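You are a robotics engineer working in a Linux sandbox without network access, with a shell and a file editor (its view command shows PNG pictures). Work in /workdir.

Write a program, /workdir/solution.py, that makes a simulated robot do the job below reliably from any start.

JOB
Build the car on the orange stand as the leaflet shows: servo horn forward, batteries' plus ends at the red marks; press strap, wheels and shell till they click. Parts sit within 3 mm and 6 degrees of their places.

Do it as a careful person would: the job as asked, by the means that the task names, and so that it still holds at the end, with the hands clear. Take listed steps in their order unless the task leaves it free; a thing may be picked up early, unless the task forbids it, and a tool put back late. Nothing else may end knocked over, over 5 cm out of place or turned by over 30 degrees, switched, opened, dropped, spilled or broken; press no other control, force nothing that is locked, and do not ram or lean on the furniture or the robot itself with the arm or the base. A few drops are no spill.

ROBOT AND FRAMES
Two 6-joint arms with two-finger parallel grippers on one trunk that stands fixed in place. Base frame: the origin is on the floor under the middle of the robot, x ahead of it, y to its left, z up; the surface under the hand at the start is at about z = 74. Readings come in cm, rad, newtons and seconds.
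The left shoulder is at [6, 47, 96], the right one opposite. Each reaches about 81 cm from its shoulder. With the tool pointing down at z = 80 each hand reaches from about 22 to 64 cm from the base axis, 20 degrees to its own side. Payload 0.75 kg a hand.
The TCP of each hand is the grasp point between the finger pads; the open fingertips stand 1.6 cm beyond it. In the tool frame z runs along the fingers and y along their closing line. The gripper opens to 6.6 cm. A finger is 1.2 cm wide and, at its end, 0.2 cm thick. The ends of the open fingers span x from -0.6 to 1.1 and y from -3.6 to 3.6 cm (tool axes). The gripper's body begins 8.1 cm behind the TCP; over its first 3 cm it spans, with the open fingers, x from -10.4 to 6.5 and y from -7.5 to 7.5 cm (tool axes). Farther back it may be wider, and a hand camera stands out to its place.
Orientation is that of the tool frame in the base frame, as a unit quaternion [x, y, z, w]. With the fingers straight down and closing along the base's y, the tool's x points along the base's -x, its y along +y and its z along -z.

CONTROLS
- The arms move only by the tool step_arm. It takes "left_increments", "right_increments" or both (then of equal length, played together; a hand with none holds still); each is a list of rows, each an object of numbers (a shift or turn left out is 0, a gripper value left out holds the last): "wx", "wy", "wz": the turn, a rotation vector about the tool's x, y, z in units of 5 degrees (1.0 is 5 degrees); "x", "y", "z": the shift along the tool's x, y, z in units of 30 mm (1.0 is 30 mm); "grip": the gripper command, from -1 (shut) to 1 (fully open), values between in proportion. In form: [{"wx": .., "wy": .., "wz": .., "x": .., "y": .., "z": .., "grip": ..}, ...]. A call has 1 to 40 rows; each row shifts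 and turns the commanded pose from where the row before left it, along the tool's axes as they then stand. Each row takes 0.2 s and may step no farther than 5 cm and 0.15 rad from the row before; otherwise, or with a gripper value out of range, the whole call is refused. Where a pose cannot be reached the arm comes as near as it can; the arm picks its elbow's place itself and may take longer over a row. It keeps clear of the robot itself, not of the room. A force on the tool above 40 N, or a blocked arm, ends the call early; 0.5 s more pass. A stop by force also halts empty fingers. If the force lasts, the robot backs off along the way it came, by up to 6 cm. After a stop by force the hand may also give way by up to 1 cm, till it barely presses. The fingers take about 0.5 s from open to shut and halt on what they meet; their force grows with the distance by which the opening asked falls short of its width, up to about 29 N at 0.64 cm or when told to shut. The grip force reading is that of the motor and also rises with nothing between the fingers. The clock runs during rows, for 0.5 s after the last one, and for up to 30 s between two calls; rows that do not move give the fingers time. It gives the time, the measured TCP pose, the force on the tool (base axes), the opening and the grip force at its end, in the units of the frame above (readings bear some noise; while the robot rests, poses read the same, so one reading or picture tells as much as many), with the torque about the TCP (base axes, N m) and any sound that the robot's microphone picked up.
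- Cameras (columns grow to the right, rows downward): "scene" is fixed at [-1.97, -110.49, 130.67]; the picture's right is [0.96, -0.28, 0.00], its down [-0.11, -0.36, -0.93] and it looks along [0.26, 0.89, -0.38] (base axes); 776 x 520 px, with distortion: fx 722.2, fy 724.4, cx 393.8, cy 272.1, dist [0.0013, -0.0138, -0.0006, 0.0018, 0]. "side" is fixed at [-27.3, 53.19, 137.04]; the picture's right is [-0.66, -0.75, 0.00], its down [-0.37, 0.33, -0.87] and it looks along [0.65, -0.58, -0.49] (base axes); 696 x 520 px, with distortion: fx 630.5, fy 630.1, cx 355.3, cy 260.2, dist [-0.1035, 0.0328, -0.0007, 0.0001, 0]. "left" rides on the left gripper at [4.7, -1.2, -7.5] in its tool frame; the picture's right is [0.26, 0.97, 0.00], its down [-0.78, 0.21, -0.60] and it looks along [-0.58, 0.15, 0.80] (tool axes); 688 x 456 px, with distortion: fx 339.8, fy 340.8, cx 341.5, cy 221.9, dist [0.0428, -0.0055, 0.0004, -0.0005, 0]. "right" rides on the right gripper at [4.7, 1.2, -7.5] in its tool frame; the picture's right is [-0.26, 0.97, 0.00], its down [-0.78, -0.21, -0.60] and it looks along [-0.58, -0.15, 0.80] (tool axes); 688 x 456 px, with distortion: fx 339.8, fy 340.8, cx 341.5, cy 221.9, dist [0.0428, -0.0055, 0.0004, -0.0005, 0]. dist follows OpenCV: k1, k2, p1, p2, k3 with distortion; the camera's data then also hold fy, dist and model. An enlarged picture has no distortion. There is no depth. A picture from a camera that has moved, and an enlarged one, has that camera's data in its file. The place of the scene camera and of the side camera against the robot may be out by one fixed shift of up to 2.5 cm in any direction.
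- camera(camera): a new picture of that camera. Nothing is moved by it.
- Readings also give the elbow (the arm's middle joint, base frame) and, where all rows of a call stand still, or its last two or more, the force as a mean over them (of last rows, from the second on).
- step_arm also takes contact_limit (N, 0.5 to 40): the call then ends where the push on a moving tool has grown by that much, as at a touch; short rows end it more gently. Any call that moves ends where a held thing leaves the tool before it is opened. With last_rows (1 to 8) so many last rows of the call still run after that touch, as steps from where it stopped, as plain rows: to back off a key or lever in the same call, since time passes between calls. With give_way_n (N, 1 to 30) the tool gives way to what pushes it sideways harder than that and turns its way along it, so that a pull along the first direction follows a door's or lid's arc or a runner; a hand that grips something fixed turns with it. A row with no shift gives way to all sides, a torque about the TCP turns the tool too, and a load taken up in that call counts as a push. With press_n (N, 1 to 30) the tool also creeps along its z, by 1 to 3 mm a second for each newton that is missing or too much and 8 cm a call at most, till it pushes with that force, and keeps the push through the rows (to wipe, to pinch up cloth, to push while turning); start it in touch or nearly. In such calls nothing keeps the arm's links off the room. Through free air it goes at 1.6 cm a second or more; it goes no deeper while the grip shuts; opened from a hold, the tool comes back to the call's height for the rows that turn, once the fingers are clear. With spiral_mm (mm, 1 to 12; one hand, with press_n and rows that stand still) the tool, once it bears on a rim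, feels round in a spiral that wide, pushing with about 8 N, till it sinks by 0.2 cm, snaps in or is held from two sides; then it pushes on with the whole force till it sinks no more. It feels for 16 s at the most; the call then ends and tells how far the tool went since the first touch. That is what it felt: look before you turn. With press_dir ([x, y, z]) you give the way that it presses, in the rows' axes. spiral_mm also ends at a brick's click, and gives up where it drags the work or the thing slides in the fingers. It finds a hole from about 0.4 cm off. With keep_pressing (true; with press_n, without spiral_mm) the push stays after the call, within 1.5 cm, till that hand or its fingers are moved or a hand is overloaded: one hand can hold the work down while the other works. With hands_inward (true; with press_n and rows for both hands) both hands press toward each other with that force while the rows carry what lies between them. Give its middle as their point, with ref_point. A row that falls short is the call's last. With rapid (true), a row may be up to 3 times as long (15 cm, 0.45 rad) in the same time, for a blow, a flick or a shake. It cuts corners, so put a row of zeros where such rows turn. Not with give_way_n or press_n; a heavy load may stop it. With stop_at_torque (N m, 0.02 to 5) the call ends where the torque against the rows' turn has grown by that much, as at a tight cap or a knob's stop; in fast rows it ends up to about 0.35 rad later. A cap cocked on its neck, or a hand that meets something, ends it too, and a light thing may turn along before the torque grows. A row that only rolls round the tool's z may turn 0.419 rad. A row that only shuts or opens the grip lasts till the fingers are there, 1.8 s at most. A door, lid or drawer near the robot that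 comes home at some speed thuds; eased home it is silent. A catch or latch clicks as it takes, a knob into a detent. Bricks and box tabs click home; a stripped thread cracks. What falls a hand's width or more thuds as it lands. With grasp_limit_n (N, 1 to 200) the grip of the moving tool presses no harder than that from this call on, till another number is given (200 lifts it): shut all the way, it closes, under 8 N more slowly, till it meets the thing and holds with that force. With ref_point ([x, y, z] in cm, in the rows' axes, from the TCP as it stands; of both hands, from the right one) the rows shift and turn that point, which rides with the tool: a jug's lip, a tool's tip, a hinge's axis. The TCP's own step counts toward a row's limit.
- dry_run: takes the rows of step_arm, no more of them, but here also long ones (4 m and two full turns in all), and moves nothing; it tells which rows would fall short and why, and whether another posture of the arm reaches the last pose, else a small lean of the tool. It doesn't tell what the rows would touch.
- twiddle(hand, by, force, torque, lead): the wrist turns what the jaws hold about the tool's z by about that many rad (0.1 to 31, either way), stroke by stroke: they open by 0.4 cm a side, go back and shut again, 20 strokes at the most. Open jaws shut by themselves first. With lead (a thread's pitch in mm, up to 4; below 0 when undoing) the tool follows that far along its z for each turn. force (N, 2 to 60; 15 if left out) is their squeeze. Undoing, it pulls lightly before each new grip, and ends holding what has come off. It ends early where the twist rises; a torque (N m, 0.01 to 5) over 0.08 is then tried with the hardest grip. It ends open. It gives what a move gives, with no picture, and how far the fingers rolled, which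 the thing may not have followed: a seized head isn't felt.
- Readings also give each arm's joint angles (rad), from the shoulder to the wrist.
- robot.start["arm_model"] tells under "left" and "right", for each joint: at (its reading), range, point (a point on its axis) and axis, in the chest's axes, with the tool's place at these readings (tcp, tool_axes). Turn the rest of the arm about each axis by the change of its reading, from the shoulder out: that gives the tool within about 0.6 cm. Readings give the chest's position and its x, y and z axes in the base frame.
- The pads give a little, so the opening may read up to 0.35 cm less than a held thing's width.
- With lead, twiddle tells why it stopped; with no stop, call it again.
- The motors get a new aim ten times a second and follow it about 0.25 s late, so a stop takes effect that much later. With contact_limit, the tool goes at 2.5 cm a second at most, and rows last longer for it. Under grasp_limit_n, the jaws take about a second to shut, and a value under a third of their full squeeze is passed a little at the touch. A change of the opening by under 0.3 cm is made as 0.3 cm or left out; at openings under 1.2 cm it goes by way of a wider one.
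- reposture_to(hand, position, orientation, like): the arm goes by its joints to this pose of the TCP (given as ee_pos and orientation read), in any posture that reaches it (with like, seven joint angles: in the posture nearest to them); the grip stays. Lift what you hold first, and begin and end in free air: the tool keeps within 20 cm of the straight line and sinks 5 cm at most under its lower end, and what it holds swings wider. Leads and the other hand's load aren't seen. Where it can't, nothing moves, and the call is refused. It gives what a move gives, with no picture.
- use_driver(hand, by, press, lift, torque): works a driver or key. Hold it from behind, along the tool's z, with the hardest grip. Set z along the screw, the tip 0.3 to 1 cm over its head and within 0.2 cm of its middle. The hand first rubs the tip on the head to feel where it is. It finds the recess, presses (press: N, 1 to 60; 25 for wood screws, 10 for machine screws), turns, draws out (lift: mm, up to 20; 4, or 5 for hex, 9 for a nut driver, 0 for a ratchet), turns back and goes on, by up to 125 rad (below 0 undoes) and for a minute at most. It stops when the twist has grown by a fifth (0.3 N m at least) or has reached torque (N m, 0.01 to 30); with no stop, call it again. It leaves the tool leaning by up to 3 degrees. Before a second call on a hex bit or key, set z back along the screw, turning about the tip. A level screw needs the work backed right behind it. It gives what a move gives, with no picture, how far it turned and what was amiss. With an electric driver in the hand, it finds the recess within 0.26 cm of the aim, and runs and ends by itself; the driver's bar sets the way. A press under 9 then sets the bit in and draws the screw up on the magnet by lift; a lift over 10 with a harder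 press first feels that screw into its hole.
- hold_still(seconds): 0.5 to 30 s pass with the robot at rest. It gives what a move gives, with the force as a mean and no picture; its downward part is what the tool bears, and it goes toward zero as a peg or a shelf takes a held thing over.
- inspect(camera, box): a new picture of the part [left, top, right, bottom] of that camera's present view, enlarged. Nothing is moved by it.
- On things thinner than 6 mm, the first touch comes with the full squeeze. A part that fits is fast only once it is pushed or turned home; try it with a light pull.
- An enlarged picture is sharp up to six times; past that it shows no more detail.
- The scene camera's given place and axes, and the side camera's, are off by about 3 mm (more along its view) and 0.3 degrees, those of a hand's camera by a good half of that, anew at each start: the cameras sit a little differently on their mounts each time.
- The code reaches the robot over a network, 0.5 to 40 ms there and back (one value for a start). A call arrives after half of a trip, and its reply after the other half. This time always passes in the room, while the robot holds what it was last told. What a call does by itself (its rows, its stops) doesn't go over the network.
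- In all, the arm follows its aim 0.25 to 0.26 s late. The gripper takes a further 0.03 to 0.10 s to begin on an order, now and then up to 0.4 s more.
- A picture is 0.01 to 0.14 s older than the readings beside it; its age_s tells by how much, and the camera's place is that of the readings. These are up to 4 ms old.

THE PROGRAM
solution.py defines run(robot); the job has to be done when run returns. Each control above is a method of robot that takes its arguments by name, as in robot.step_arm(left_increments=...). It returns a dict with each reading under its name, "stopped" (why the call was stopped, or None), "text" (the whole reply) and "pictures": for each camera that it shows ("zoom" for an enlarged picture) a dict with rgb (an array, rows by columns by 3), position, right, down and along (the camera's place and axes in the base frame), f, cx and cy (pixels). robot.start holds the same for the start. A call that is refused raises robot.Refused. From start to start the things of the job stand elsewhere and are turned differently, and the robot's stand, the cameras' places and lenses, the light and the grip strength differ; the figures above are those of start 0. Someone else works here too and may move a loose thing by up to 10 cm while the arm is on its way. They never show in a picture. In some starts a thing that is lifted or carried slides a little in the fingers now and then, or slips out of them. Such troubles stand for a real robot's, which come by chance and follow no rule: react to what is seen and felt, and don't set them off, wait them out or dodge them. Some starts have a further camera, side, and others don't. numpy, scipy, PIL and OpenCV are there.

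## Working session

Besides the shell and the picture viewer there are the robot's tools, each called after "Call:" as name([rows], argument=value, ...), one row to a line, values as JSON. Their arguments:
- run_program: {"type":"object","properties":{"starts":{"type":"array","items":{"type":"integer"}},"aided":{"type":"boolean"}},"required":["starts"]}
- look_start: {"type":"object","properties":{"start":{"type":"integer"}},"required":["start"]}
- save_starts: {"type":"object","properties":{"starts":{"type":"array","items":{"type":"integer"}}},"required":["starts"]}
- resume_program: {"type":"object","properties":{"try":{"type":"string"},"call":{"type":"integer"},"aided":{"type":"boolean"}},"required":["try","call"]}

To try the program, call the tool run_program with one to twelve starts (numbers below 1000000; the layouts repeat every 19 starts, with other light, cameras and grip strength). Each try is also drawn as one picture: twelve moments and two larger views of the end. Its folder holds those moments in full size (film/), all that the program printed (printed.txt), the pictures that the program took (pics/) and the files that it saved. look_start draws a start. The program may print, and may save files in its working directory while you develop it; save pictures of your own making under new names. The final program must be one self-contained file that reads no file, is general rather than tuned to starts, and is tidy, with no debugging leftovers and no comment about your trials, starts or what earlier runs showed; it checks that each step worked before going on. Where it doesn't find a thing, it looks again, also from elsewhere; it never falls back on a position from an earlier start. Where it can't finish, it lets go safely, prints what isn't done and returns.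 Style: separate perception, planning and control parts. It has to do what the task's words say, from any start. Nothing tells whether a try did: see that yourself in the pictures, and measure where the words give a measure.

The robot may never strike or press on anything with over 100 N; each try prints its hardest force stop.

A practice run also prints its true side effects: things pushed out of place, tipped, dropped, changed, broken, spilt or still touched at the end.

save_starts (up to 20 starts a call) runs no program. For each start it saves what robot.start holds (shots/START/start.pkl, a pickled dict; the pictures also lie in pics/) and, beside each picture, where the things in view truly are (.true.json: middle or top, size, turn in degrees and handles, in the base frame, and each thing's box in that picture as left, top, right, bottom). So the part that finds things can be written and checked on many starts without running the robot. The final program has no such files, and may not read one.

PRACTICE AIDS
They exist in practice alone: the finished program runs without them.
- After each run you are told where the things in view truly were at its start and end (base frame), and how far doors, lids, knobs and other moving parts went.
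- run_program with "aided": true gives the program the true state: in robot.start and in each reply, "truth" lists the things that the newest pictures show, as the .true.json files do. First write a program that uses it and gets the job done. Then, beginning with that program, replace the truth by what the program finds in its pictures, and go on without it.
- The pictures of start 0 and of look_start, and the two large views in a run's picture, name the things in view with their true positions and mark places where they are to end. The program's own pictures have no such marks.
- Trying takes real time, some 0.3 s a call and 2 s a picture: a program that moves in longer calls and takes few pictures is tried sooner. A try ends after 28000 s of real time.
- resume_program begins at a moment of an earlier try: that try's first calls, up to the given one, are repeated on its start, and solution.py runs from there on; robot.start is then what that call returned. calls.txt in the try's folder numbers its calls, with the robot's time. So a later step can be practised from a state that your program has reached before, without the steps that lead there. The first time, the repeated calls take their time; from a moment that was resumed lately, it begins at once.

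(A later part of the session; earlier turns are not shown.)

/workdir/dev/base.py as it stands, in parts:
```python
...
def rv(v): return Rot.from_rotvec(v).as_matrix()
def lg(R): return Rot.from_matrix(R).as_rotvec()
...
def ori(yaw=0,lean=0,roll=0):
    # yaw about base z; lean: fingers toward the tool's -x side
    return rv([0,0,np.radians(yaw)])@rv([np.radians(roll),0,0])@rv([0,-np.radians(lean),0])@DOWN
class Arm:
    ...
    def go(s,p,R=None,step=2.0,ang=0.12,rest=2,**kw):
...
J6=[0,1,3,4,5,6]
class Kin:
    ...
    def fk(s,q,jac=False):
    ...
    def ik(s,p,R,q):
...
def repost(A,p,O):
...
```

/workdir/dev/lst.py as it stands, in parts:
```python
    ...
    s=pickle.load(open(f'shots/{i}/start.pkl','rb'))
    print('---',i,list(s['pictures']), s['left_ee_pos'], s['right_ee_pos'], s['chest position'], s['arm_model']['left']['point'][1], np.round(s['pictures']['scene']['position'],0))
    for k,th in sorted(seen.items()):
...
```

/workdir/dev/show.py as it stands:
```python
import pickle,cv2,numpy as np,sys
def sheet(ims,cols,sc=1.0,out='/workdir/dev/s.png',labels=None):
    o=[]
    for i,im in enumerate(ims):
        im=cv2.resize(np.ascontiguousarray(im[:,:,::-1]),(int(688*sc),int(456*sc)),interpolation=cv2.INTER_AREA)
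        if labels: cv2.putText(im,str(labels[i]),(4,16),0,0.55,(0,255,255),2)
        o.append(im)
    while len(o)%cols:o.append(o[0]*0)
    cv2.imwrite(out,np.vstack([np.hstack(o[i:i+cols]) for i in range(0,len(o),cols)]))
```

```bash
cd /workdir && python3 - <<'E'
import pickle,numpy as np
np.set_printoptions(suppress=True,linewidth=220,precision=2)
log=pickle.load(open('/workdir/runs/006_start3/log.pkl','rb'))
l0=log[0]
for l in log[:9]+log[9:41]+log[73::2]:
    print(l[0],'cmd',(l[1]-l0[1])*10,'read',(l[4]-l0[4])*10,'true-read',(l[7]-l0[7]-l[4]+l0[4])*10,'q-qc',np.degrees(l[3]-l[2]))
E
```

```text
0 cmd [0. 0. 0.] read [0. 0. 0.] true-read [0. 0. 0.] q-qc [ 0.12  0.15 -0.34  0.32  0.8  -0.41]
tiny cmd [0.01 0.   0.  ] read [-0.2 -0.3 -0.3] true-read [-0.06  0.01  0.02] q-qc [ 0.12  0.15 -0.23  0.32  0.68 -0.41]
tiny cmd [0. 0. 0.] read [-0.3 -0.4 -0.8] true-read [-0.06  0.14 -0.08] q-qc [ 0.12  0.15 -0.23  0.32  0.68 -0.41]
tiny cmd [0.01 0.   0.  ] read [-0.4 -0.6 -1. ] true-read [-0.03  0.21 -0.13] q-qc [ 0.12  0.15 -0.23  0.32  0.68 -0.41]
tiny cmd [0. 0. 0.] read [-0.5 -0.8 -1.3] true-read [-0.13  0.17 -0.14] q-qc [ 0.12  0.2  -0.23  0.32  0.68 -0.41]
tiny cmd [0.01 0.   0.  ] read [-0.6 -1.1 -1.4] true-read [ 0.04  0.   -0.05] q-qc [ 0.12  0.2  -0.17  0.32  0.68 -0.41]
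tiny cmd [0. 0. 0.] read [-0.7 -1.2 -1.6] true-read [ 0.1   0.   -0.05] q-qc [ 0.06  0.2  -0.17  0.32  0.68 -0.41]
tiny cmd [0.01 0.   0.  ] read [-0.8 -1.3 -1.8] true-read [ 0.04 -0.01 -0.12] q-qc [ 0.07  0.2  -0.17  0.32  0.68 -0.41]
tiny cmd [0. 0. 0.] read [-0.9 -1.  -2. ] true-read [ 0.07  0.02 -0.13] q-qc [ 0.06  0.2  -0.17  0.32  0.57 -0.41]
x cmd [0.4 0.  0. ] read [-0.9 -1.1 -2.2] true-read [-0.09  0.23  0.03] q-qc [ 0.1   0.17 -0.1   0.3   0.54 -0.36]
x cmd [0.8 0.  0. ] read [-0.8 -1.6 -2.6] true-read [-0.08  0.16  0.03] q-qc [ 0.14  0.24 -0.03  0.29  0.52 -0.3 ]
x cmd [1.2 0.  0. ] read [-0.6 -1.7 -2.6] true-read [-0.09  0.18 -0.02] q-qc [ 0.18  0.2   0.04  0.28  0.49 -0.25]
x cmd [1.6 0.  0. ] read [-0.4 -1.9 -2.8] true-read [0.02 0.13 0.05] q-qc [ 0.22  0.16  0.12  0.26  0.46 -0.2 ]
x cmd [2. 0. 0.] read [-0.3 -1.9 -3. ] true-read [0.04 0.13 0.04] q-qc [ 0.15  0.23  0.19  0.25  0.44 -0.14]
x cmd [2.4 0.  0. ] read [-0.2 -1.8 -3.1] true-read [ 0.03  0.14 -0.01] q-qc [ 0.19  0.19  0.26  0.24  0.41 -0.09]
x cmd [2.8 0.  0. ] read [ 0.2 -2.2 -3.6] true-read [-0.24  0.28 -0.06] q-qc [ 0.11  0.27  0.28  0.22  0.39 -0.04]
x cmd [3.2 0.  0. ] read [ 0.9 -2.4 -3.7] true-read [-0.15  0.3  -0.06] q-qc [ 0.15  0.29  0.23  0.21  0.36 -0.1 ]
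x cmd [3.6 0.  0. ] read [ 1.5 -2.7 -3.6] true-read [0.01 0.06 0.06] q-qc [ 0.08  0.25  0.31  0.2   0.33 -0.16]
x cmd [4. 0. 0.] read [ 1.7 -2.7 -3.6] true-read [-0.01  0.12 -0.01] q-qc [ 0.12  0.21  0.27  0.18  0.31 -0.11]
x cmd [4.4 0.  0. ] read [ 1.9 -2.6 -3.6] true-read [0.03 0.05 0.05] q-qc [ 0.1   0.17  0.34  0.17  0.28 -0.06]
x cmd [4.8 0.  0. ] read [ 2.  -2.6 -3.7] true-read [-0.01  0.09  0.06] q-qc [ 0.14  0.24  0.41  0.16  0.25 -0.  ]
x cmd [5.2 0.  0. ] read [ 3.2 -3.5 -3.7] true-read [-0.08  0.22 -0.01] q-qc [-0.05  0.2   0.48  0.14  0.23 -0.12]
x cmd [5.6 0.  0. ] read [ 3.3 -3.5 -3.8] true-read [-0.08  0.22 -0.1 ] q-qc [-0.01  0.16  0.56  0.13  0.2  -0.07]
x cmd [6. 0. 0.] read [ 3.4 -3.5 -3.9] true-read [-0.08  0.3  -0.08] q-qc [ 0.03  0.12  0.63  0.12  0.06 -0.02]
x cmd [6.4 0.  0. ] read [ 3.5 -3.5 -4. ] true-read [-0.11  0.26 -0.08] q-qc [0.07 0.08 0.59 0.1  0.03 0.03]
x cmd [6. 0. 0.] read [ 3.7 -3.5 -4. ] true-read [-0.11  0.3  -0.02] q-qc [ 0.03  0.23  0.52  0.12  0.06 -0.02]
x cmd [5.6 0.  0. ] read [ 3.6 -3.5 -4.2] true-read [-0.13  0.28 -0.13] q-qc [-0.01  0.27  0.44  0.13  0.08 -0.07]
x cmd [5.2 0.  0. ] read [ 3.8 -3.4 -4.2] true-read [-0.08  0.2  -0.07] q-qc [-0.05  0.31  0.31  0.14  0.11 -0.12]
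x cmd [4.8 0.  0. ] read [ 3.8 -3.3 -4.2] true-read [-0.18  0.26 -0.04] q-qc [-0.09  0.35  0.24  0.16  0.14 -0.18]
x cmd [4.4 0.  0. ] read [ 3.8 -3.3 -4.3] true-read [-0.09  0.27 -0.11] q-qc [-0.13  0.39  0.17  0.17  0.16 -0.23]
x cmd [4. 0. 0.] read [ 3.8 -3.3 -4.4] true-read [-0.09  0.29 -0.1 ] q-qc [-0.17  0.43  0.09  0.18  0.19 -0.28]
x cmd [3.6 0.  0. ] read [ 3.7 -3.3 -4.5] true-read [-0.07  0.17 -0.06] q-qc [-0.21  0.48  0.02  0.2   0.22 -0.33]
x cmd [3.2 0.  0. ] read [ 3.5 -3.3 -4.6] true-read [-0.11  0.18 -0.08] q-qc [-0.25  0.63 -0.05  0.21  0.36 -0.39]
x cmd [2.8 0.  0. ] read [ 3.4 -3.3 -4.7] true-read [-0.12  0.28 -0.12] q-qc [-0.29  0.67 -0.12  0.22  0.39 -0.44]
x cmd [2.4 0.  0. ] read [ 3.3 -3.5 -4.8] true-read [0.   0.12 0.07] q-qc [-0.33  0.71 -0.14  0.24  0.41 -0.49]
x cmd [2. 0. 0.] read [ 3.1 -3.6 -4.9] true-read [-0.05  0.2   0.07] q-qc [-0.37  0.75 -0.21  0.25  0.44 -0.55]
x cmd [1.6 0.  0. ] read [ 2.6 -2.9 -5. ] true-read [-0.26  0.15 -0.13] q-qc [-0.18  0.79 -0.28  0.26  0.46 -0.43]
x cmd [1.2 0.  0. ] read [ 2.4 -2.9 -5.1] true-read [-0.21  0.15 -0.22] q-qc [-0.22  0.83 -0.36  0.28  0.38 -0.48]
x cmd [0.8 0.  0. ] read [ 1.2 -2.3 -5.3] true-read [ 0.03 -0.03 -0.16] q-qc [-0.2   0.87 -0.31  0.29  0.4  -0.3 ]
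x cmd [0.4 0.  0. ] read [ 0.9 -2.4 -5.5] true-read [ 0.01 -0.04 -0.13] q-qc [-0.24  0.91 -0.39  0.3   0.43 -0.36]
x cmd [0. 0. 0.] read [ 0.1 -3.3 -6.7] true-read [ 0.03  0.08 -0.13] q-qc [-0.17  0.95 -0.17  0.32  0.45 -0.41]
z cmd [ 0.   0.  -0.4] read [-2.7 -2.7 -8.7] true-read [ 0.04  0.03 -0.1 ] q-qc [ 0.12  1.07 -0.07  0.21  0.52 -0.14]
z cmd [ 0.   0.  -1.2] read [-2.6 -2.8 -8.8] true-read [0.04 0.1  0.13] q-qc [ 0.12  0.97 -0.09  0.24  0.58 -0.18]
z cmd [ 0.  0. -2.] read [-2.2 -2.3 -9. ] true-read [ 0.08  0.18 -0.1 ] q-qc [ 0.12  0.87  0.    0.27  0.36 -0.21]
z cmd [ 0.   0.  -2.8] read [-2.5 -2.9 -9.7] true-read [-0.01 -0.05 -0.03] q-qc [ 0.12  0.76  0.09  0.29  0.42 -0.25]
z cmd [ 0.   0.  -3.6] read [-2.4 -3.1 -9.9] true-read [ 0.01  0.   -0.05] q-qc [ 0.06  0.66  0.13  0.32  0.43 -0.28]
z cmd [ 0.   0.  -4.4] read [ -2.   -2.8 -10. ] true-read [-0.14  0.12  0.12] q-qc [ 0.06  0.56  0.11  0.29  0.33 -0.32]
z cmd [ 0.   0.  -5.2] read [ -2.1  -3.  -10.2] true-read [-0.14  0.09  0.1 ] q-qc [ 0.06  0.57  0.09  0.32  0.45 -0.36]
z cmd [ 0.  0. -6.] read [ -1.8  -2.8 -10.4] true-read [0.   0.1  0.02] q-qc [ 0.06  0.47  0.18  0.35  0.4  -0.28]
z cmd [ 0.  0. -6.] read [ -2.1  -2.7 -10.5] true-read [-0.01  0.06  0.01] q-qc [ 0.06  0.47  0.18  0.35  0.4  -0.28]
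z cmd [ 0.   0.  -5.2] read [ -2.1  -2.8 -10.7] true-read [-0.02  0.12  0.06] q-qc [ 0.06  0.57  0.2   0.32  0.28 -0.24]
z cmd [ 0.   0.  -4.4] read [ -1.8  -2.6 -10.6] true-read [-0.06  0.1   0.03] q-qc [ 0.06  0.67  0.11  0.29  0.15 -0.21]
z cmd [ 0.   0.  -3.6] read [ -1.2  -2.6 -10.5] true-read [-0.01  0.17  0.01] q-qc [ 0.06  0.89  0.13  0.26  0.03 -0.17]
z cmd [ 0.   0.  -2.8] read [ -1.1  -2.6 -10.4] true-read [-0.09  0.21 -0.14] q-qc [ 0.06  0.99  0.09  0.24 -0.09 -0.13]
z cmd [ 0.  0. -2.] read [ -1.3  -2.9 -10.4] true-read [-0.04  0.23 -0.08] q-qc [ 0.06  1.1   0.12  0.21 -0.04 -0.1 ]
z cmd [ 0.   0.  -1.2] read [ -1.8  -3.3 -10.4] true-read [ 0.21  0.05 -0.22] q-qc [ 0.06  1.2   0.14  0.18  0.07 -0.06]
z cmd [ 0.   0.  -0.4] read [ -2.1  -3.6 -10.3] true-read [-0.07 -0.11  0.27] q-qc [ 0.06  1.19  0.16  0.16  0.06 -0.03]
```

```bash
cd /workdir && cat > solution.py <<'E'
import sys; sys.path.insert(0,'/workdir/dev')
from base import *
np.set_printoptions(suppress=True,linewidth=200,precision=3)
def run(robot):
    R=Arm(robot,'right');L=Arm(robot,'left')
    rng=np.random.default_rng(0)
    out=[]
    for A,p,O in [(L,[34,28,88],ori(0,10)),(R,[38,-28,88],ori(0,10)),(R,[36,2,88],ori(20,15))]:
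        K=Kin(robot.start['arm_model'][A.side])
        A.go(A.cp+[-3,0,3]);repost(A,p,O)
        q0=K.ik(A.cp,A.cR,A.q[J6]);qc=q0.copy();log=[]
        sc=np.radians([1,3,1.3,1,1,1])
        for i in range(90):
            if i<40: d=rng.uniform(-1,1,6)*sc*1.2
            elif i<70:
                d=qc-q0+ sc*0.12*(1 if i<55 else -1)
            elif i%5==0: d=rng.uniform(-1,1,6)*sc*1.2
            else: d=qc-q0
            qc=q0+d
            pp,RR=K.fk(qc);r=A.go(pp,RR,rest=2 if i<70 else 20,step=1.0)
            log.append(dict(qc=qc.copy(),q=A.q[J6],p=A.p,R=A.R,el=np.array(r[A.side+'_elbow']),f=np.array(r[A.side+'_mean force']),tq=np.array(r[A.side+'_wrist_torque']),t=r['t']))
        out.append((A.side,robot.start['arm_model'][A.side],log))
        A.go(A.cp+[-4,0,10])
    pickle.dump(out,open('log.pkl','wb'))
E
```

```text
(no output)
```

Call:
run_program(starts=[1,2], aided=true)

```text
start 1: the program ran to its end; ended at 586 s after 282 calls; force stops 0; side effects: none; picture: runs/007_start1/film.png
truly, at the start (base frame, cm): club motor middle [48.4, 16.8, 74.8], turned -90.0 degrees; steering servo middle [49.4, -0.9, 74.9], turned -79.0 degrees; race battery middle [58.5, -29.6, 74.9], turned 90.0 degrees; race battery middle [58.5, -33.8, 74.9], turned 90.0 degrees; race battery middle [58.5, -38.0, 74.9], turned 90.0 degrees; race battery middle [58.5, -42.2, 74.9], turned 90.0 degrees; motor strap middle [62.2, 11.6, 74.6], turned 51.0 degrees; race wheel middle [44.5, -29.7, 75.6], turned 0.0 degrees; race wheel middle [44.5, -34.3, 75.6], turned 0.0 degrees; race wheel middle [44.5, 4.3, 75.6], turned 180.0 degrees; race wheel middle [44.5, -0.3, 75.6], turned 180.0 degrees; blue body shell middle [53.3, 26.9, 75.9],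 turned -73.0 degrees; model car leaflet middle [70.7, -19.7, 88.3], turned -88.0 degrees
truly, at the end (base frame, cm): club motor middle [48.4, 16.8, 74.8], turned -90.0 degrees; steering servo middle [49.4, -0.9, 74.9], turned -79.0 degrees; race battery middle [58.5, -29.6, 74.9], turned 90.0 degrees; race battery middle [58.5, -33.8, 74.9], turned 90.0 degrees; race battery middle [58.5, -38.0, 74.9], turned 90.0 degrees; race battery middle [58.5, -42.2, 74.9], turned 90.0 degrees; motor strap middle [62.2, 11.6, 74.6], turned 51.0 degrees; race wheel middle [44.5, -29.7, 75.6], turned 0.0 degrees; race wheel middle [44.5, -34.3, 75.6], turned 0.0 degrees; race wheel middle [44.5, 4.3, 75.6], turned 180.0 degrees; race wheel middle [44.5, -0.3, 75.6], turned 180.0 degrees; blue body shell middle [53.3, 26.9, 75.9], turned -73.0 degrees

start 2: the program ran to its end; ended at 586 s after 282 calls; force stops 0; side effects: none; picture: runs/007_start2/film.png
truly, at the start (base frame, cm): club motor middle [56.9, 25.9, 74.8], turned 68.0 degrees; steering servo middle [52.2, 13.5, 74.9], turned -173.0 degrees; race battery middle [53.5, -19.6, 74.9], turned 90.0 degrees; race battery middle [53.5, -23.8, 74.9], turned 90.0 degrees; race battery middle [53.5, -28.0, 74.9], turned 90.0 degrees; race battery middle [53.5, -32.2, 74.9], turned 90.0 degrees; motor strap middle [53.5, 21.0, 74.6], turned 165.0 degrees; race wheel middle [39.5, -19.7, 75.6], turned 0.0 degrees; race wheel middle [39.5, -24.3, 75.6], turned 0.0 degrees; race wheel middle [39.5, 14.3, 75.6], turned 180.0 degrees; race wheel middle [39.5, 9.7, 75.6], turned 180.0 degrees; blue body shell middle [49.6, 3.3, 75.9], turned 88.0 degrees; model car leaflet middle [66.4,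 -5.0, 88.3], turned -90.0 degrees
truly, at the end (base frame, cm): club motor middle [56.9, 25.9, 74.8], turned 68.0 degrees; steering servo middle [52.2, 13.5, 74.9], turned -173.0 degrees; race battery middle [53.5, -19.6, 74.9], turned 90.0 degrees; race battery middle [53.5, -23.8, 74.9], turned 90.0 degrees; race battery middle [53.5, -28.0, 74.9], turned 90.0 degrees; race battery middle [53.5, -32.2, 74.9], turned 90.0 degrees; motor strap middle [53.5, 21.0, 74.6], turned 165.0 degrees; race wheel middle [39.5, -19.7, 75.6], turned 0.0 degrees; race wheel middle [39.5, -24.3, 75.6], turned 0.0 degrees; race wheel middle [39.5, 14.3, 75.6], turned 180.0 degrees; race wheel middle [39.5, 9.7, 75.6], turned 180.0 degrees; blue body shell middle [49.6, 3.3, 75.9], turned 88.0 degrees; model car leaflet middle [66.4, -5.0, 88.3], turned -90.0 degrees
```

```bash
cd /workdir && cat > dev/sysid.py <<'E'
import sys; sys.path.insert(0,'/workdir/dev')
from base import *
np.set_printoptions(suppress=True,linewidth=220,precision=2)
def load(run):
    res=[]
    for side,m,log in pickle.load(open(run+'/log.pkl','rb')):
        K=Kin(m);Q=[];T=[]
        for l in log:
            q=l['q'].copy()
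            for it in range(3):
                p,R,J=K.fk(q,True)
                el=K.pt[1]+rv(K.ax[0]*(q[0]-K.at[0]))@rv(K.ax[1]*(q[1]-K.at[1]))@(K.pt[2]-K.pt[1])
                Je=np.zeros((3,6));Je[:,0]=np.cross(J[3:,0],el-K.pt[1]);Je[:,1]=np.cross(J[3:,1],el-K.pt[1])
                A=np.vstack([J[:3]/0.01,J[3:]/0.001,np.eye(6)/0.001,Je/0.01])
                b=np.r_[(l['p']-p)/0.01,lg(l['R']@R.T)/0.001,(l['q']-q)/0.001,(l['el']-el)/0.01]
                q+=np.linalg.lstsq(A,b,rcond=None)[0]
            Q.append(q);T.append(J[:3].T@l['f']/100+J[3:].T@l['tq'])
        res.append((side,np.degrees([l['qc'] for l in log]),np.degrees(Q),np.array(T),np.array([l['t'] for l in log]),np.degrees([l['q'] for l in log])))
    return res
if __name__=='__main__':
    import cv2
    rows=[]
    for run in ['runs/007_start1','runs/007_start2']:
        for side,qc,q,T,t,qr in load(run):
            print(run,side,qc[0],'resid',np.std(q-qr,0),'kp',[round(float(np.polyfit(np.radians(qc-q)[:,j],T[:,j],1)[0]),1) for j in range(6)])
            row=[]
            for j in range(6):
                im=np.full((220,320,3),255,np.uint8)
                dq=np.diff(q[:,j]);e=(q-qc)[1:,j]
                sx,sy=(30,45) if j==1 else (70,90)
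                cv2.line(im,(160,0),(160,220),(200,200,200));y0=180 if j==1 else 120
                for k in np.arange(-3,4,0.5): cv2.line(im,(0,int(y0-k*sy)),(320,int(y0-k*sy)),(0,0,0) if k==0 else (220,220,220))
                for i in range(len(e)):
                    cv2.circle(im,(int(160+dq[i]*sx),int(y0-e[i]*sy)),2,(255,0,0) if i<39 else (0,0,255) if i<69 else (0,160,0),-1)
                cv2.rectangle(im,(0,0),(319,219),(0,0,0))
                row.append(im)
            rows.append(np.hstack(row))
    cv2.imwrite('dev/s.png',np.vstack(rows))
E
python3 dev/sysid.py
```

```text
runs/007_start1 left [ 38.06   0.55 123.44  -9.71  46.09  44.29] resid [0.04 0.05 0.04 0.04 0.04 0.03] kp [-26.2, -88.0, -358.3, -9.5, 2.8, -3.2]
runs/007_start1 right [ 33.32   6.83 117.93  -8.49  46.49  37.2 ] resid [0.04 0.04 0.05 0.04 0.04 0.03] kp [-70.4, -87.0, -342.4, -16.7, 37.3, -3.6]
runs/007_start1 right [ 62.49  41.53  63.73 -10.28  66.15  44.97] resid [0.04 0.05 0.06 0.06 0.05 0.03] kp [-107.1, -65.9, -135.2, -41.7, -145.0, -4.7]
runs/007_start2 left [ 38.07   0.52 123.45  -9.72  46.11  44.29] resid [0.04 0.04 0.04 0.03 0.04 0.03] kp [-23.4, -86.0, -285.4, -15.3, -59.3, -1.6]
runs/007_start2 right [ 33.31   6.84 117.94  -8.49  46.47  37.2 ] resid [0.04 0.05 0.04 0.04 0.04 0.03] kp [-47.7, -87.9, -312.0, -20.7, 12.7, -2.8]
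runs/007_start2 right [ 62.48  41.53  63.76 -10.28  66.13  44.97] resid [0.04 0.05 0.06 0.04 0.04 0.03] kp [-94.6, -64.4, -225.8, -26.0, -119.7, -5.1]
```

View /workdir/dev/s.png

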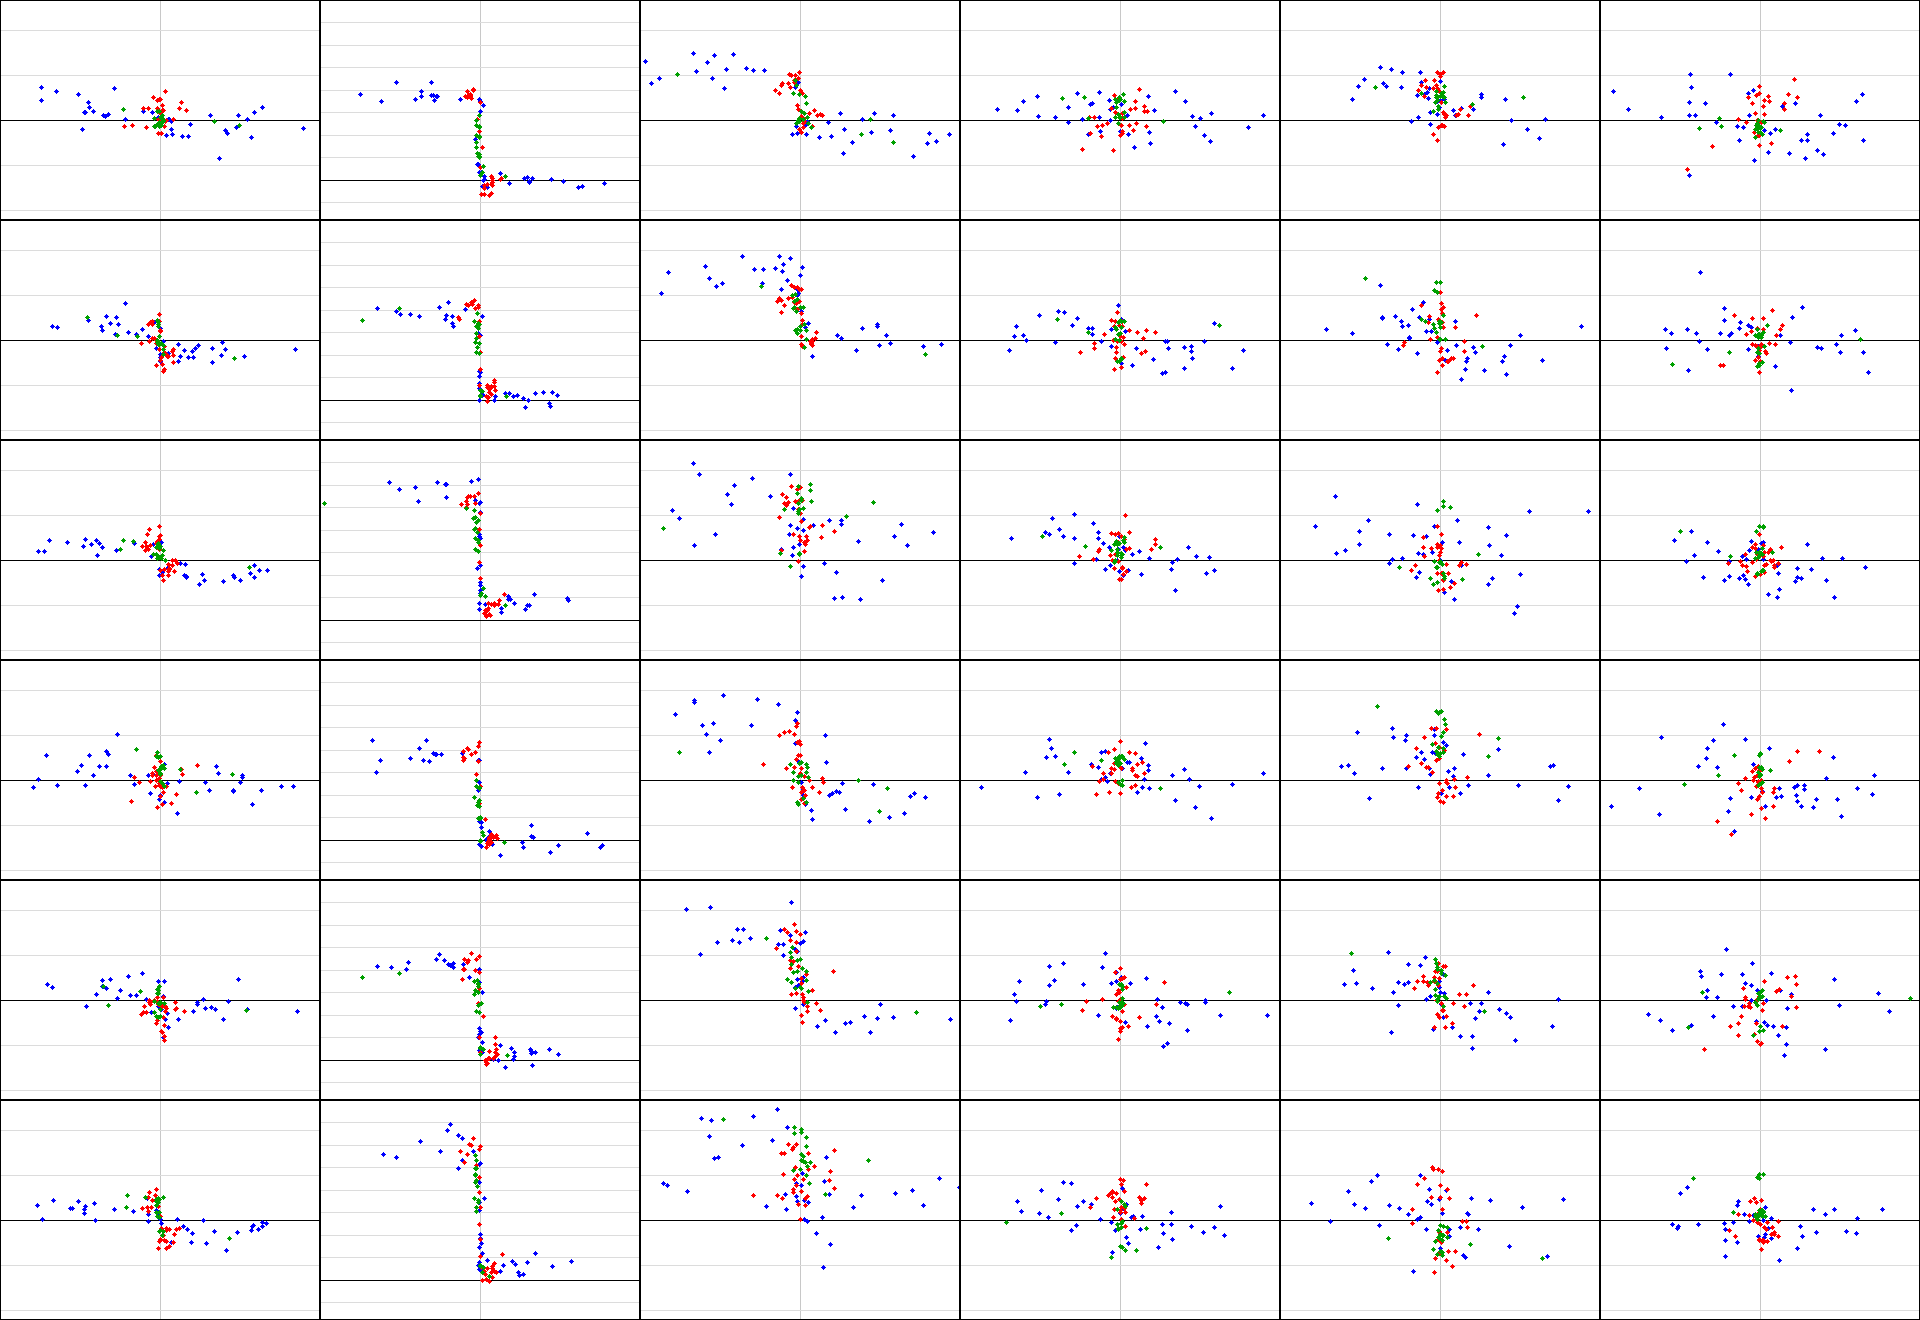

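```bash
cd /workdir && cat > dev/sysid2.py <<'E'
import sys; sys.path.insert(0,'/workdir/dev')
from sysid import *
for run in ['runs/007_start1','runs/007_start2']:
    raw=pickle.load(open(run+'/log.pkl','rb'))
    for k,(side,qc,q,T,t,qr) in enumerate(load(run)):
        K=Kin(raw[k][1]);J=K.fk(np.radians(qc[0]),True)[2]
        dq=np.diff(q,axis=0)[:39];e=(q-qc)[1:40];dc=np.diff(qc,axis=0)[:39]
        res=np.zeros_like(e);co=[]
        for j in range(6):
            A=np.c_[np.ones(39),np.clip(dq[:,j]/0.15,-1,1)]
            if j==1:
                m=np.abs(dq[:,j])>0.2
            else: m=np.ones(39,bool)
            c=np.linalg.lstsq(A[m],e[m,j],rcond=None)[0];co.append(c);res[:,j]=np.where(m,e[:,j]-A@c,0)
        print(side,'centre',np.array(co)[:,0],'half',-np.array(co)[:,1],'res',res.std(0))
        C=np.radians(res)@J.T
        print('  cart mm',C[:,:3].std(0)*10,'deg',np.degrees(C[:,3:].std(0)))
        print(np.corrcoef(res.T)[[2,3]], 'autocorr',[round(np.corrcoef(res[1:,j],res[:-1,j])[0,1],2) for j in range(6)])
        if k==1 and run[-1]=='1':
            for i in range(39,90): print(i,(q-qc)[i],q[i]-q[i-1],T[i],t[i])
E
python3 dev/sysid2.py
```

```text
left centre [ 0.03  0.93  0.17  0.04  0.19 -0.02] half [0.11 0.97 0.33 0.06 0.13 0.11] res [0.12 0.09 0.18 0.15 0.17 0.25]
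  cart mm [0.79 0.78 0.84] deg [0.14 0.13 0.13]
[[-0.05 -0.32  1.    0.21 -0.58 -0.12]
 [-0.6  -0.27  0.21  1.   -0.21 -0.72]] autocorr [np.float64(0.39), np.float64(0.08), np.float64(0.26), np.float64(0.02), np.float64(0.04), np.float64(0.34)]
right centre [-0.    0.98  0.4  -0.   -0.    0.  ] half [0.15 0.93 0.35 0.13 0.16 0.08] res [0.1  0.1  0.15 0.16 0.17 0.21]
  cart mm [0.69 0.6  0.77] deg [0.14 0.13 0.15]
[[ 0.18 -0.35  1.   -0.26 -0.57  0.21]
 [-0.54 -0.1  -0.26  1.    0.09 -0.61]] autocorr [np.float64(-0.0), np.float64(0.08), np.float64(-0.18), np.float64(-0.09), np.float64(0.14), np.float64(0.02)]
39 [ 0.13  0.11  0.82 -0.37 -0.24  0.75] [ 0.01  1.25 -1.35  0.61  0.89 -0.85] [-0.18  0.76  4.21 -0.03  2.04 -0.08] 254.7
40 [-0.02  0.12  0.59 -0.12 -0.2   0.27] [-0.03  0.37 -0.08  0.37  0.16 -0.36] [-0.33  0.08  2.55  0.12  1.26  0.06] 255.8
41 [-0.07  0.05  0.43 -0.33 -0.28  0.33] [ 0.06  0.29 -0.   -0.09  0.04  0.18] [-0.36 -0.34  1.49 -0.15  0.93 -0.04] 256.9
42 [-0.13  0.21  0.3  -0.15 -0.2   0.09] [ 0.06  0.52  0.03  0.3   0.2  -0.12] [-0.24 -0.73  0.66 -0.2   0.8  -0.06] 258.0
43 [-0.16  0.17  0.18  0.11 -0.36 -0.07] [ 0.09  0.32  0.04  0.37 -0.03 -0.04] [-0.09 -1.53 -0.81 -0.2  -0.18 -0.06] 259.2
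44 [-0.18  0.31  0.04  0.03 -0.13  0.05] [0.1  0.5  0.02 0.05 0.35 0.24] [-0.01 -1.03  0.11 -0.07  0.2  -0.02] 260.3
45 [-0.18  0.43 -0.08 -0.13  0.27 -0.05] [ 0.12  0.49  0.04 -0.05  0.52  0.02] [-0.28 -0.86  0.38 -0.26  0.45 -0.1 ] 261.4
46 [-0.11  0.33 -0.06 -0.2   0.01  0.12] [ 0.2   0.26  0.17  0.06 -0.14  0.29] [-0.29 -1.91 -1.76 -0.19 -0.06  0.  ] 262.5
47 [-0.2   0.27 -0.04  0.02 -0.09  0.03] [0.03 0.3  0.17 0.33 0.02 0.03] [-0.17 -1.91 -1.75 -0.25 -0.27 -0.06] 263.7
48 [-0.28  0.38 -0.02 -0.04 -0.22 -0.08] [ 0.04  0.47  0.18  0.06 -0.01  0.01] [-0.23 -1.6  -0.97 -0.21 -0.23 -0.05] 264.8
49 [-0.33  0.27 -0.02  0.08 -0.24 -0.13] [0.07 0.25 0.16 0.25 0.1  0.07] [-0.11 -1.85 -1.77 -0.21 -0.28 -0.01] 265.9
50 [-0.26  0.29  0.   -0.02 -0.23 -0.15] [0.19 0.38 0.18 0.02 0.13 0.1 ] [-0.38 -1.18 -0.23 -0.35  0.15 -0.11] 267.0
51 [-0.18  0.26  0.08 -0.2  -0.23 -0.05] [ 0.2   0.33  0.23 -0.07  0.12  0.22] [-0.17 -1.39 -0.45 -0.19  0.01 -0.04] 268.1
52 [-0.12  0.24 -0.05 -0.3  -0.01 -0.04] [0.17 0.33 0.02 0.02 0.34 0.14] [-0.34 -1.24 -0.5  -0.35 -0.03 -0.12] 269.3
53 [-0.29  0.09 -0.05  0.08 -0.13 -0.23] [-0.05  0.21  0.16  0.51  0.   -0.07] [-0.15 -1.84 -1.7  -0.26 -0.28 -0.08] 270.4
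54 [-0.35 -0.03  0.01 -0.08 -0.21 -0.36] [ 0.05  0.24  0.22 -0.04  0.04 -0.01] [-0.15 -1.77 -1.72 -0.34 -0.45 -0.11] 271.5
55 [-0.23  0.32  0.21  0.04  0.14 -0.24] [ 0.01 -0.01  0.04  0.    0.23  0.  ] [-0.24 -0.04  1.26 -0.1   1.1  -0.01] 272.6
56 [-0.11  0.69  0.33  0.16  0.23 -0.12] [-0.    0.01 -0.03 -0.   -0.03 -0.  ] [-0.04  0.53  1.16  0.08  0.78  0.01] 273.8
57 [-0.04  1.06  0.41  0.06  0.19 -0.06] [-0.05  0.01 -0.08 -0.22 -0.16 -0.06] [ 0.16  1.4   2.19  0.08  1.07 -0.02] 274.9
58 [ 0.01  1.41  0.3   0.21  0.34 -0.05] [-0.07 -0.01 -0.27  0.03  0.03 -0.11] [0.24 1.82 2.73 0.34 1.11 0.05] 276.0
59 [ 0.02  1.75  0.41  0.21 -0.06  0.12] [-0.11 -0.01 -0.05 -0.12 -0.52  0.05] [ 0.34  1.6  -0.07  0.33 -0.48  0.13] 277.1
60 [-0.01  2.05  0.56  0.3   0.03 -0.29] [-0.16 -0.06 -0.01 -0.03 -0.03 -0.53] [0.29 2.79 1.82 0.42 0.16 0.12] 278.3
61 [ 0.11  2.22  0.44 -0.14  0.19  0.16] [ 0.   -0.19 -0.27 -0.56  0.04  0.32] [-0.05  2.8   1.89  0.2   0.02  0.05] 279.4
62 [-0.04  2.13  0.38  0.11  0.36 -0.28] [-0.27 -0.45 -0.22  0.13  0.05 -0.56] [0.17 2.91 2.08 0.29 0.27 0.06] 280.5
63 [ 0.1   1.79  0.56  0.15 -0.03 -0.19] [ 0.01 -0.69  0.02 -0.08 -0.51 -0.03] [ 0.2   1.72 -0.61  0.16 -0.87  0.03] 281.6
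64 [ 0.21  2.1   0.6   0.2   0.14 -0.06] [-0.01 -0.05 -0.12 -0.06  0.05  0.01] [ 0.22  2.83  1.62  0.35 -0.11  0.11] 282.8
65 [ 0.19  2.17  0.46 -0.03  0.29  0.04] [-0.13 -0.29 -0.3  -0.36  0.03 -0.02] [ 0.22  2.75  1.86  0.3  -0.11  0.04] 283.9
66 [ 0.21  1.82  0.58 -0.01  0.27  0.13] [-0.1  -0.71 -0.03 -0.09 -0.15 -0.03] [ 0.39  2.    0.03  0.39 -0.57  0.12] 285.0
67 [0.17 2.03 0.42 0.15 0.41 0.06] [-0.16 -0.15 -0.32  0.04  0.02 -0.19] [ 0.38  2.92  1.89  0.35 -0.15  0.07] 286.1
68 [ 0.18  2.13  0.47 -0.09  0.53  0.24] [-0.11 -0.26 -0.11 -0.36  0.    0.06] [0.09 2.93 1.84 0.32 0.06 0.09] 287.3
69 [ 0.29  2.11  0.46 -0.01  0.38  0.24] [-0.01 -0.38 -0.17 -0.04 -0.27 -0.11] [ 0.23  2.77  1.66  0.31 -0.01  0.05] 288.4
70 [ 0.25  2.02  0.15 -0.23  0.23  0.  ] [-1.03 -2.68  0.01  0.01 -0.26  1.43] [ 0.33  1.39 -1.18  0.19 -1.09  0.04] 293.3
71 [ 0.21  1.93  0.11 -0.21  0.27  0.03] [-0.04 -0.09 -0.04  0.03  0.04  0.03] [ 0.32  1.23 -1.15  0.17 -1.08  0.03] 298.0
72 [ 0.19  1.74  0.17 -0.24  0.17  0.08] [-0.03 -0.19  0.06 -0.03 -0.09  0.05] [ 0.26  1.08 -1.1   0.11 -1.03  0.01] 302.8
73 [ 0.17  1.7   0.1  -0.22  0.19  0.07] [-0.02 -0.04 -0.07  0.02  0.02 -0.02] [ 0.16  1.   -0.97  0.08 -0.92  0.02] 307.5
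74 [ 0.15  1.67  0.07 -0.23  0.19  0.06] [-0.02 -0.03 -0.04 -0.01 -0.01 -0.01] [ 0.14  0.84 -0.94  0.07 -0.89  0.01] 312.2
75 [-0.2   1.27 -0.16  0.08  0.69  0.05] [ 1.07 -0.17  1.8  -0.45 -1.06 -0.07] [-0.18 -0.36 -3.06 -0.14 -1.52  0.03] 317.1
76 [-0.16  1.25 -0.09  0.06  0.64  0.03] [ 0.05 -0.02  0.07 -0.02 -0.05 -0.02] [-0.23  0.02 -2.05 -0.07 -1.07  0.06] 321.9
77 [-0.11  1.17  0.01  0.07  0.64  0.05] [ 0.05 -0.08  0.1   0.01  0.    0.02] [-0.14  0.15 -1.45 -0.03 -0.83  0.04] 326.6
78 [-0.06  1.06  0.11  0.01  0.55  0.16] [ 0.05 -0.12  0.1  -0.07 -0.08  0.11] [-0.09  0.28 -1.02 -0.03 -0.65  0.04] 331.3
79 [-0.04  1.03  0.11 -0.01  0.52  0.12] [ 0.02 -0.03  0.   -0.01 -0.03 -0.04] [-0.11  0.33 -0.81 -0.01 -0.54  0.02] 336.0
80 [ 0.04  0.07  0.59  0.22  0.21 -0.27] [-0.32  0.9  -0.55 -0.9  -0.2  -1.26] [-0.02  0.27  3.24  0.24  2.08  0.02] 340.8
81 [-0.    0.09  0.49  0.19  0.2  -0.29] [-0.04  0.02 -0.1  -0.03 -0.   -0.01] [-0.05 -0.04  2.17  0.17  1.51  0.04] 345.5
82 [-0.03  0.11  0.45  0.21  0.13 -0.25] [-0.03  0.02 -0.04  0.02 -0.07  0.04] [-0.04 -0.31  1.38  0.12  1.07  0.02] 350.2
83 [-0.05  0.2   0.35  0.2   0.14 -0.26] [-0.03  0.09 -0.1  -0.01  0.01 -0.01] [-0.01 -0.38  0.97  0.1   0.82  0.02] 354.9
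84 [-0.05  0.21  0.36  0.13  0.09 -0.3 ] [-0.    0.02  0.01 -0.07 -0.05 -0.04] [-0.05 -0.48  0.64  0.03  0.64  0.01] 359.6
85 [ 0.04  1.76  0.51  0.16 -0.07 -0.14] [-0.61 -3.92 -0.07  1.42  0.61 -0.44] [ 0.41  2.22  0.53  0.09 -0.68 -0.04] 365.0
86 [ 0.03  1.64  0.43  0.12  0.   -0.08] [-0.01 -0.12 -0.08 -0.04  0.07  0.06] [ 0.39  1.73 -0.08  0.07 -0.85 -0.04] 369.7
87 [-0.    1.59  0.36  0.14  0.01 -0.1 ] [-0.04 -0.05 -0.07  0.02  0.01 -0.02] [ 0.33  1.38 -0.44  0.07 -0.92 -0.03] 374.4
88 [-0.03  1.48  0.31  0.21  0.   -0.14] [-0.03 -0.11 -0.04  0.07 -0.01 -0.04] [ 0.25  1.16 -0.62  0.01 -0.9  -0.02] 379.1
89 [-0.04  1.37  0.36  0.22  0.   -0.15] [-0.01 -0.11  0.05  0.01  0.   -0.01] [ 0.23  0.97 -0.71 -0.03 -0.89 -0.04] 383.9
right centre [ 0.    1.66  0.31  0.08  0.09 -0.07] half [0.16 1.28 0.24 0.13 0.1  0.07] res [0.09 0.1  0.31 0.15 0.29 0.18]
  cart mm [0.75 0.98 1.21] deg [0.22 0.17 0.14]
[[ 0.07 -0.68  1.   -0.14 -0.61  0.25]
 [-0.71  0.3  -0.14  1.    0.1  -0.57]] autocorr [np.float64(0.22), np.float64(0.17), np.float64(0.14), np.float64(0.08), np.float64(-0.01), np.float64(0.09)]
left centre [ 0.01  0.93  0.25  0.07  0.17 -0.05] half [0.09 0.96 0.42 0.05 0.1  0.07] res [0.15 0.15 0.23 0.18 0.2  0.27]
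  cart mm [1.03 0.92 0.94] deg [0.15 0.15 0.16]
[[ 0.13 -0.53  1.   -0.15 -0.5   0.03]
 [-0.65 -0.17 -0.15  1.    0.19 -0.72]] autocorr [np.float64(0.26), np.float64(0.08), np.float64(-0.04), np.float64(-0.08), np.float64(-0.04), np.float64(0.09)]
right centre [-0.    1.11  0.28  0.01 -0.   -0.03] half [0.1  1.   0.45 0.14 0.18 0.09] res [0.14 0.11 0.23 0.2  0.2  0.27]
  cart mm [1.35 0.9  0.99] deg [0.19 0.21 0.15]
[[ 0.36 -0.46  1.   -0.22 -0.22  0.37]
 [-0.46  0.05 -0.22  1.    0.01 -0.74]] autocorr [np.float64(-0.2), np.float64(0.07), np.float64(0.01), np.float64(0.28), np.float64(-0.14), np.float64(0.03)]
right centre [ 0.    1.64  0.41  0.03  0.05 -0.05] half [0.12 1.32 0.27 0.09 0.09 0.04] res [0.08 0.17 0.32 0.17 0.25 0.17]
  cart mm [0.78 1.03 1.51] deg [0.24 0.16 0.14]
[[-0.25 -0.59  1.   -0.02 -0.65  0.04]
 [-0.43 -0.17 -0.02  1.    0.02 -0.44]] autocorr [np.float64(0.01), np.float64(0.19), np.float64(0.05), np.float64(0.03), np.float64(-0.23), np.float64(-0.12)]
```

```bash
cd /workdir && python3 - <<'E'
import pickle,numpy as np
np.set_printoptions(suppress=True,linewidth=220,precision=1)
log=pickle.load(open('/workdir/runs/006_start3/log.pkl','rb'))
for tag in ['tiny','x','y','z']:
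    L=[l for l in log if l[0]==tag]
    print(tag,'fy',np.array([l[6][1] for l in L]))
    print(tag,'fx',np.array([l[6][0] for l in L]))
    if tag=='y':
        for a in range(3): print('   read',np.array([(l[4]-L[0][4])[a]*10 for l in L]))
log=pickle.load(open('/workdir/runs/004_start3/log.pkl','rb'))
for tag in ['j5','j0']:
    print(tag,'fy',np.array([l[6][1] for l in log if l[0]==tag]))
E
```

```text
tiny fy [ 1.4 -0.1  0.9 -0.1  0.   0.  -0.3 -1.2]
tiny fx [ 1.1  0.9  0.3  1.  -0.4 -0.2 -0.9 -1.1]
x fy [-0.3 -5.1 -1.9 -2.  -4.7 -4.5 -5.9 -7.7 -4.5 -5.5 -4.1 -3.9 -2.6 -3.4 -1.6 -4.6 -3.8 -7.5 -7.  -1.6 -3.3 -2.4 -0.8 -0.3  0.3  0.3  0.3  0.3  0.9  2.6  2.4  3.9]
x fx [-2.5 -6.3 -3.4 -2.2 -5.3 -6.7 -7.6 -8.4 -7.8 -7.3 -5.9 -4.5 -3.9 -4.9 -4.  -5.7 -5.3 -6.4 -6.6 -1.7 -1.9 -2.3 -0.1  0.4  1.   1.4  1.   1.4  0.9  3.3  3.2  3.9]
y fy [ 3.2  1.5  0.9 -2.5 -0.1  0.2 -3.3 -3.1 -5.8 -6.5 -8.  -7.2 -7.5 -7.9 -7.9 -7.5 -4.4 -0.9  0.7  0.8  0.5  1.1  3.2  0.9  1.6  4.2  4.6  2.9  2.9  5.1  6.1  5.4]
y fx [ 3.5  1.1  2.2 -1.5  1.7  1.8 -1.2 -1.6 -5.  -5.5 -7.  -6.8 -6.6 -5.6 -6.  -6.3 -3.2  0.1 -0.1 -0.6  0.5  0.1  1.9  0.2  1.4  4.6  2.4  0.9  2.2  4.3  4.1  3.6]
   read [ 0.  -0.1 -0.2 -0.5 -1.4 -1.5 -1.8 -1.9 -1.9 -1.8 -1.2 -1.4 -1.2 -1.1 -1.3 -1.  -1.1 -1.2 -1.2 -1.3 -1.3 -1.4 -1.2 -1.1 -1.  -0.7 -0.8 -0.7 -0.8 -2.  -2.1 -2.2]
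   read [ 0.  -0.1  0.   0.4  1.2  1.2  1.6  2.2  2.3  2.5  3.1  4.1  4.4  4.6  5.   5.4  5.8  5.8  5.7  5.6  5.5  5.4  5.2  4.9  4.7  3.7  3.5  3.2  3.   1.6  1.4  1.2]
   read [ 0.  -0.1 -0.2 -0.2 -0.4 -0.5 -0.5 -0.4 -0.4 -0.3  0.2  0.9  1.   1.1  1.   1.3  1.4  1.3  1.2  1.1  1.   0.9  1.   0.8  0.7  0.1 -0.1 -0.2 -0.3 -1.7 -1.8 -1.9]
z fy [ 5.8  4.8  1.1  1.   3.2  4.6  4.4  2.3  2.1  0.3  0.6  1.1 -0.1  1.   0.7 -0.1  0.7 -1.3 -0.9 -5.3 -2.7 -1.7 -6.  -2.3 -3.1 -1.2 -1.2 -1.2 -2.5 -0.7 -0.6  0.2]
z fx [ 4.4  3.1  1.9  1.7  3.2  3.6  3.8  0.2  1.1 -0.4 -0.1  0.   1.6  1.5  0.2  0.8  0.1 -2.  -0.6 -5.2 -3.3 -3.1 -7.1 -1.7 -4.  -0.1 -1.  -0.8 -1.  -0.2 -0.8 -0.5]
j5 fy [-1.6  1.3  2.1 -6.2  4.4 -9.  -5.  -5.1 -4.5 -2.4 -4.1 -3.8 -1.7  1.9  3.2 -4.1 -4.5  0.5 -0.4  4.7  6.1 -3.2  5.3 -4. ]
j0 fy [  0.7  -2.1   2.9  -8.6  -7.3  -7.1  -8.9 -11.6  -5.7  -0.4   0.6   1.6  -3.2   1.8   5.2  -5.9  -1.5   0.8   1.9  -2.2   5.    2.    3.9   3.4]
```

```bash
cd /workdir && cat > solution.py <<'E'
import sys; sys.path.insert(0,'/workdir/dev')
from base import *
np.set_printoptions(suppress=True,linewidth=200,precision=1)
def run(robot):
    R=Arm(robot,'right')
    repost(R,[38,-22,88],ori(0,10))
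    def test(tag,rows,n=12):
        F=[];P=[]
        for i in range(n):
            r=robot.step_arm(right_increments=rows+[{'x':0.0}]*2);F.append(r['right_mean force']);P.append(r['right_ee_pos'])
        F=np.array(F);P=np.array(P)*10
        print(tag,'dF',np.diff(F,axis=0).std(0),'dP mm',np.round(np.diff(P,axis=0).std(0),2).tolist(),F[:,1])
    for s in (0.02,0.05,0.1,0.2,0.5,1.0):
        for n in (1,16):
            test('step %.2f mm x%d'%(s,n),[{'y':s/30},{'y':-s/30}]*n)
    for s in (0.02,0.05,0.1):
        test('ramp %.2f mm x18'%s,[{'y':s/30}]*18+[{'y':-s/30}]*18)
    for s in (0.01,0.03,0.1):
        test('roll %.2f deg x1'%s,[{'wz':s/5},{'wz':-s/5}])
    test('grip',[{'grip':0.5},{'grip':0.8}])
E
```

```text
(no output)
```

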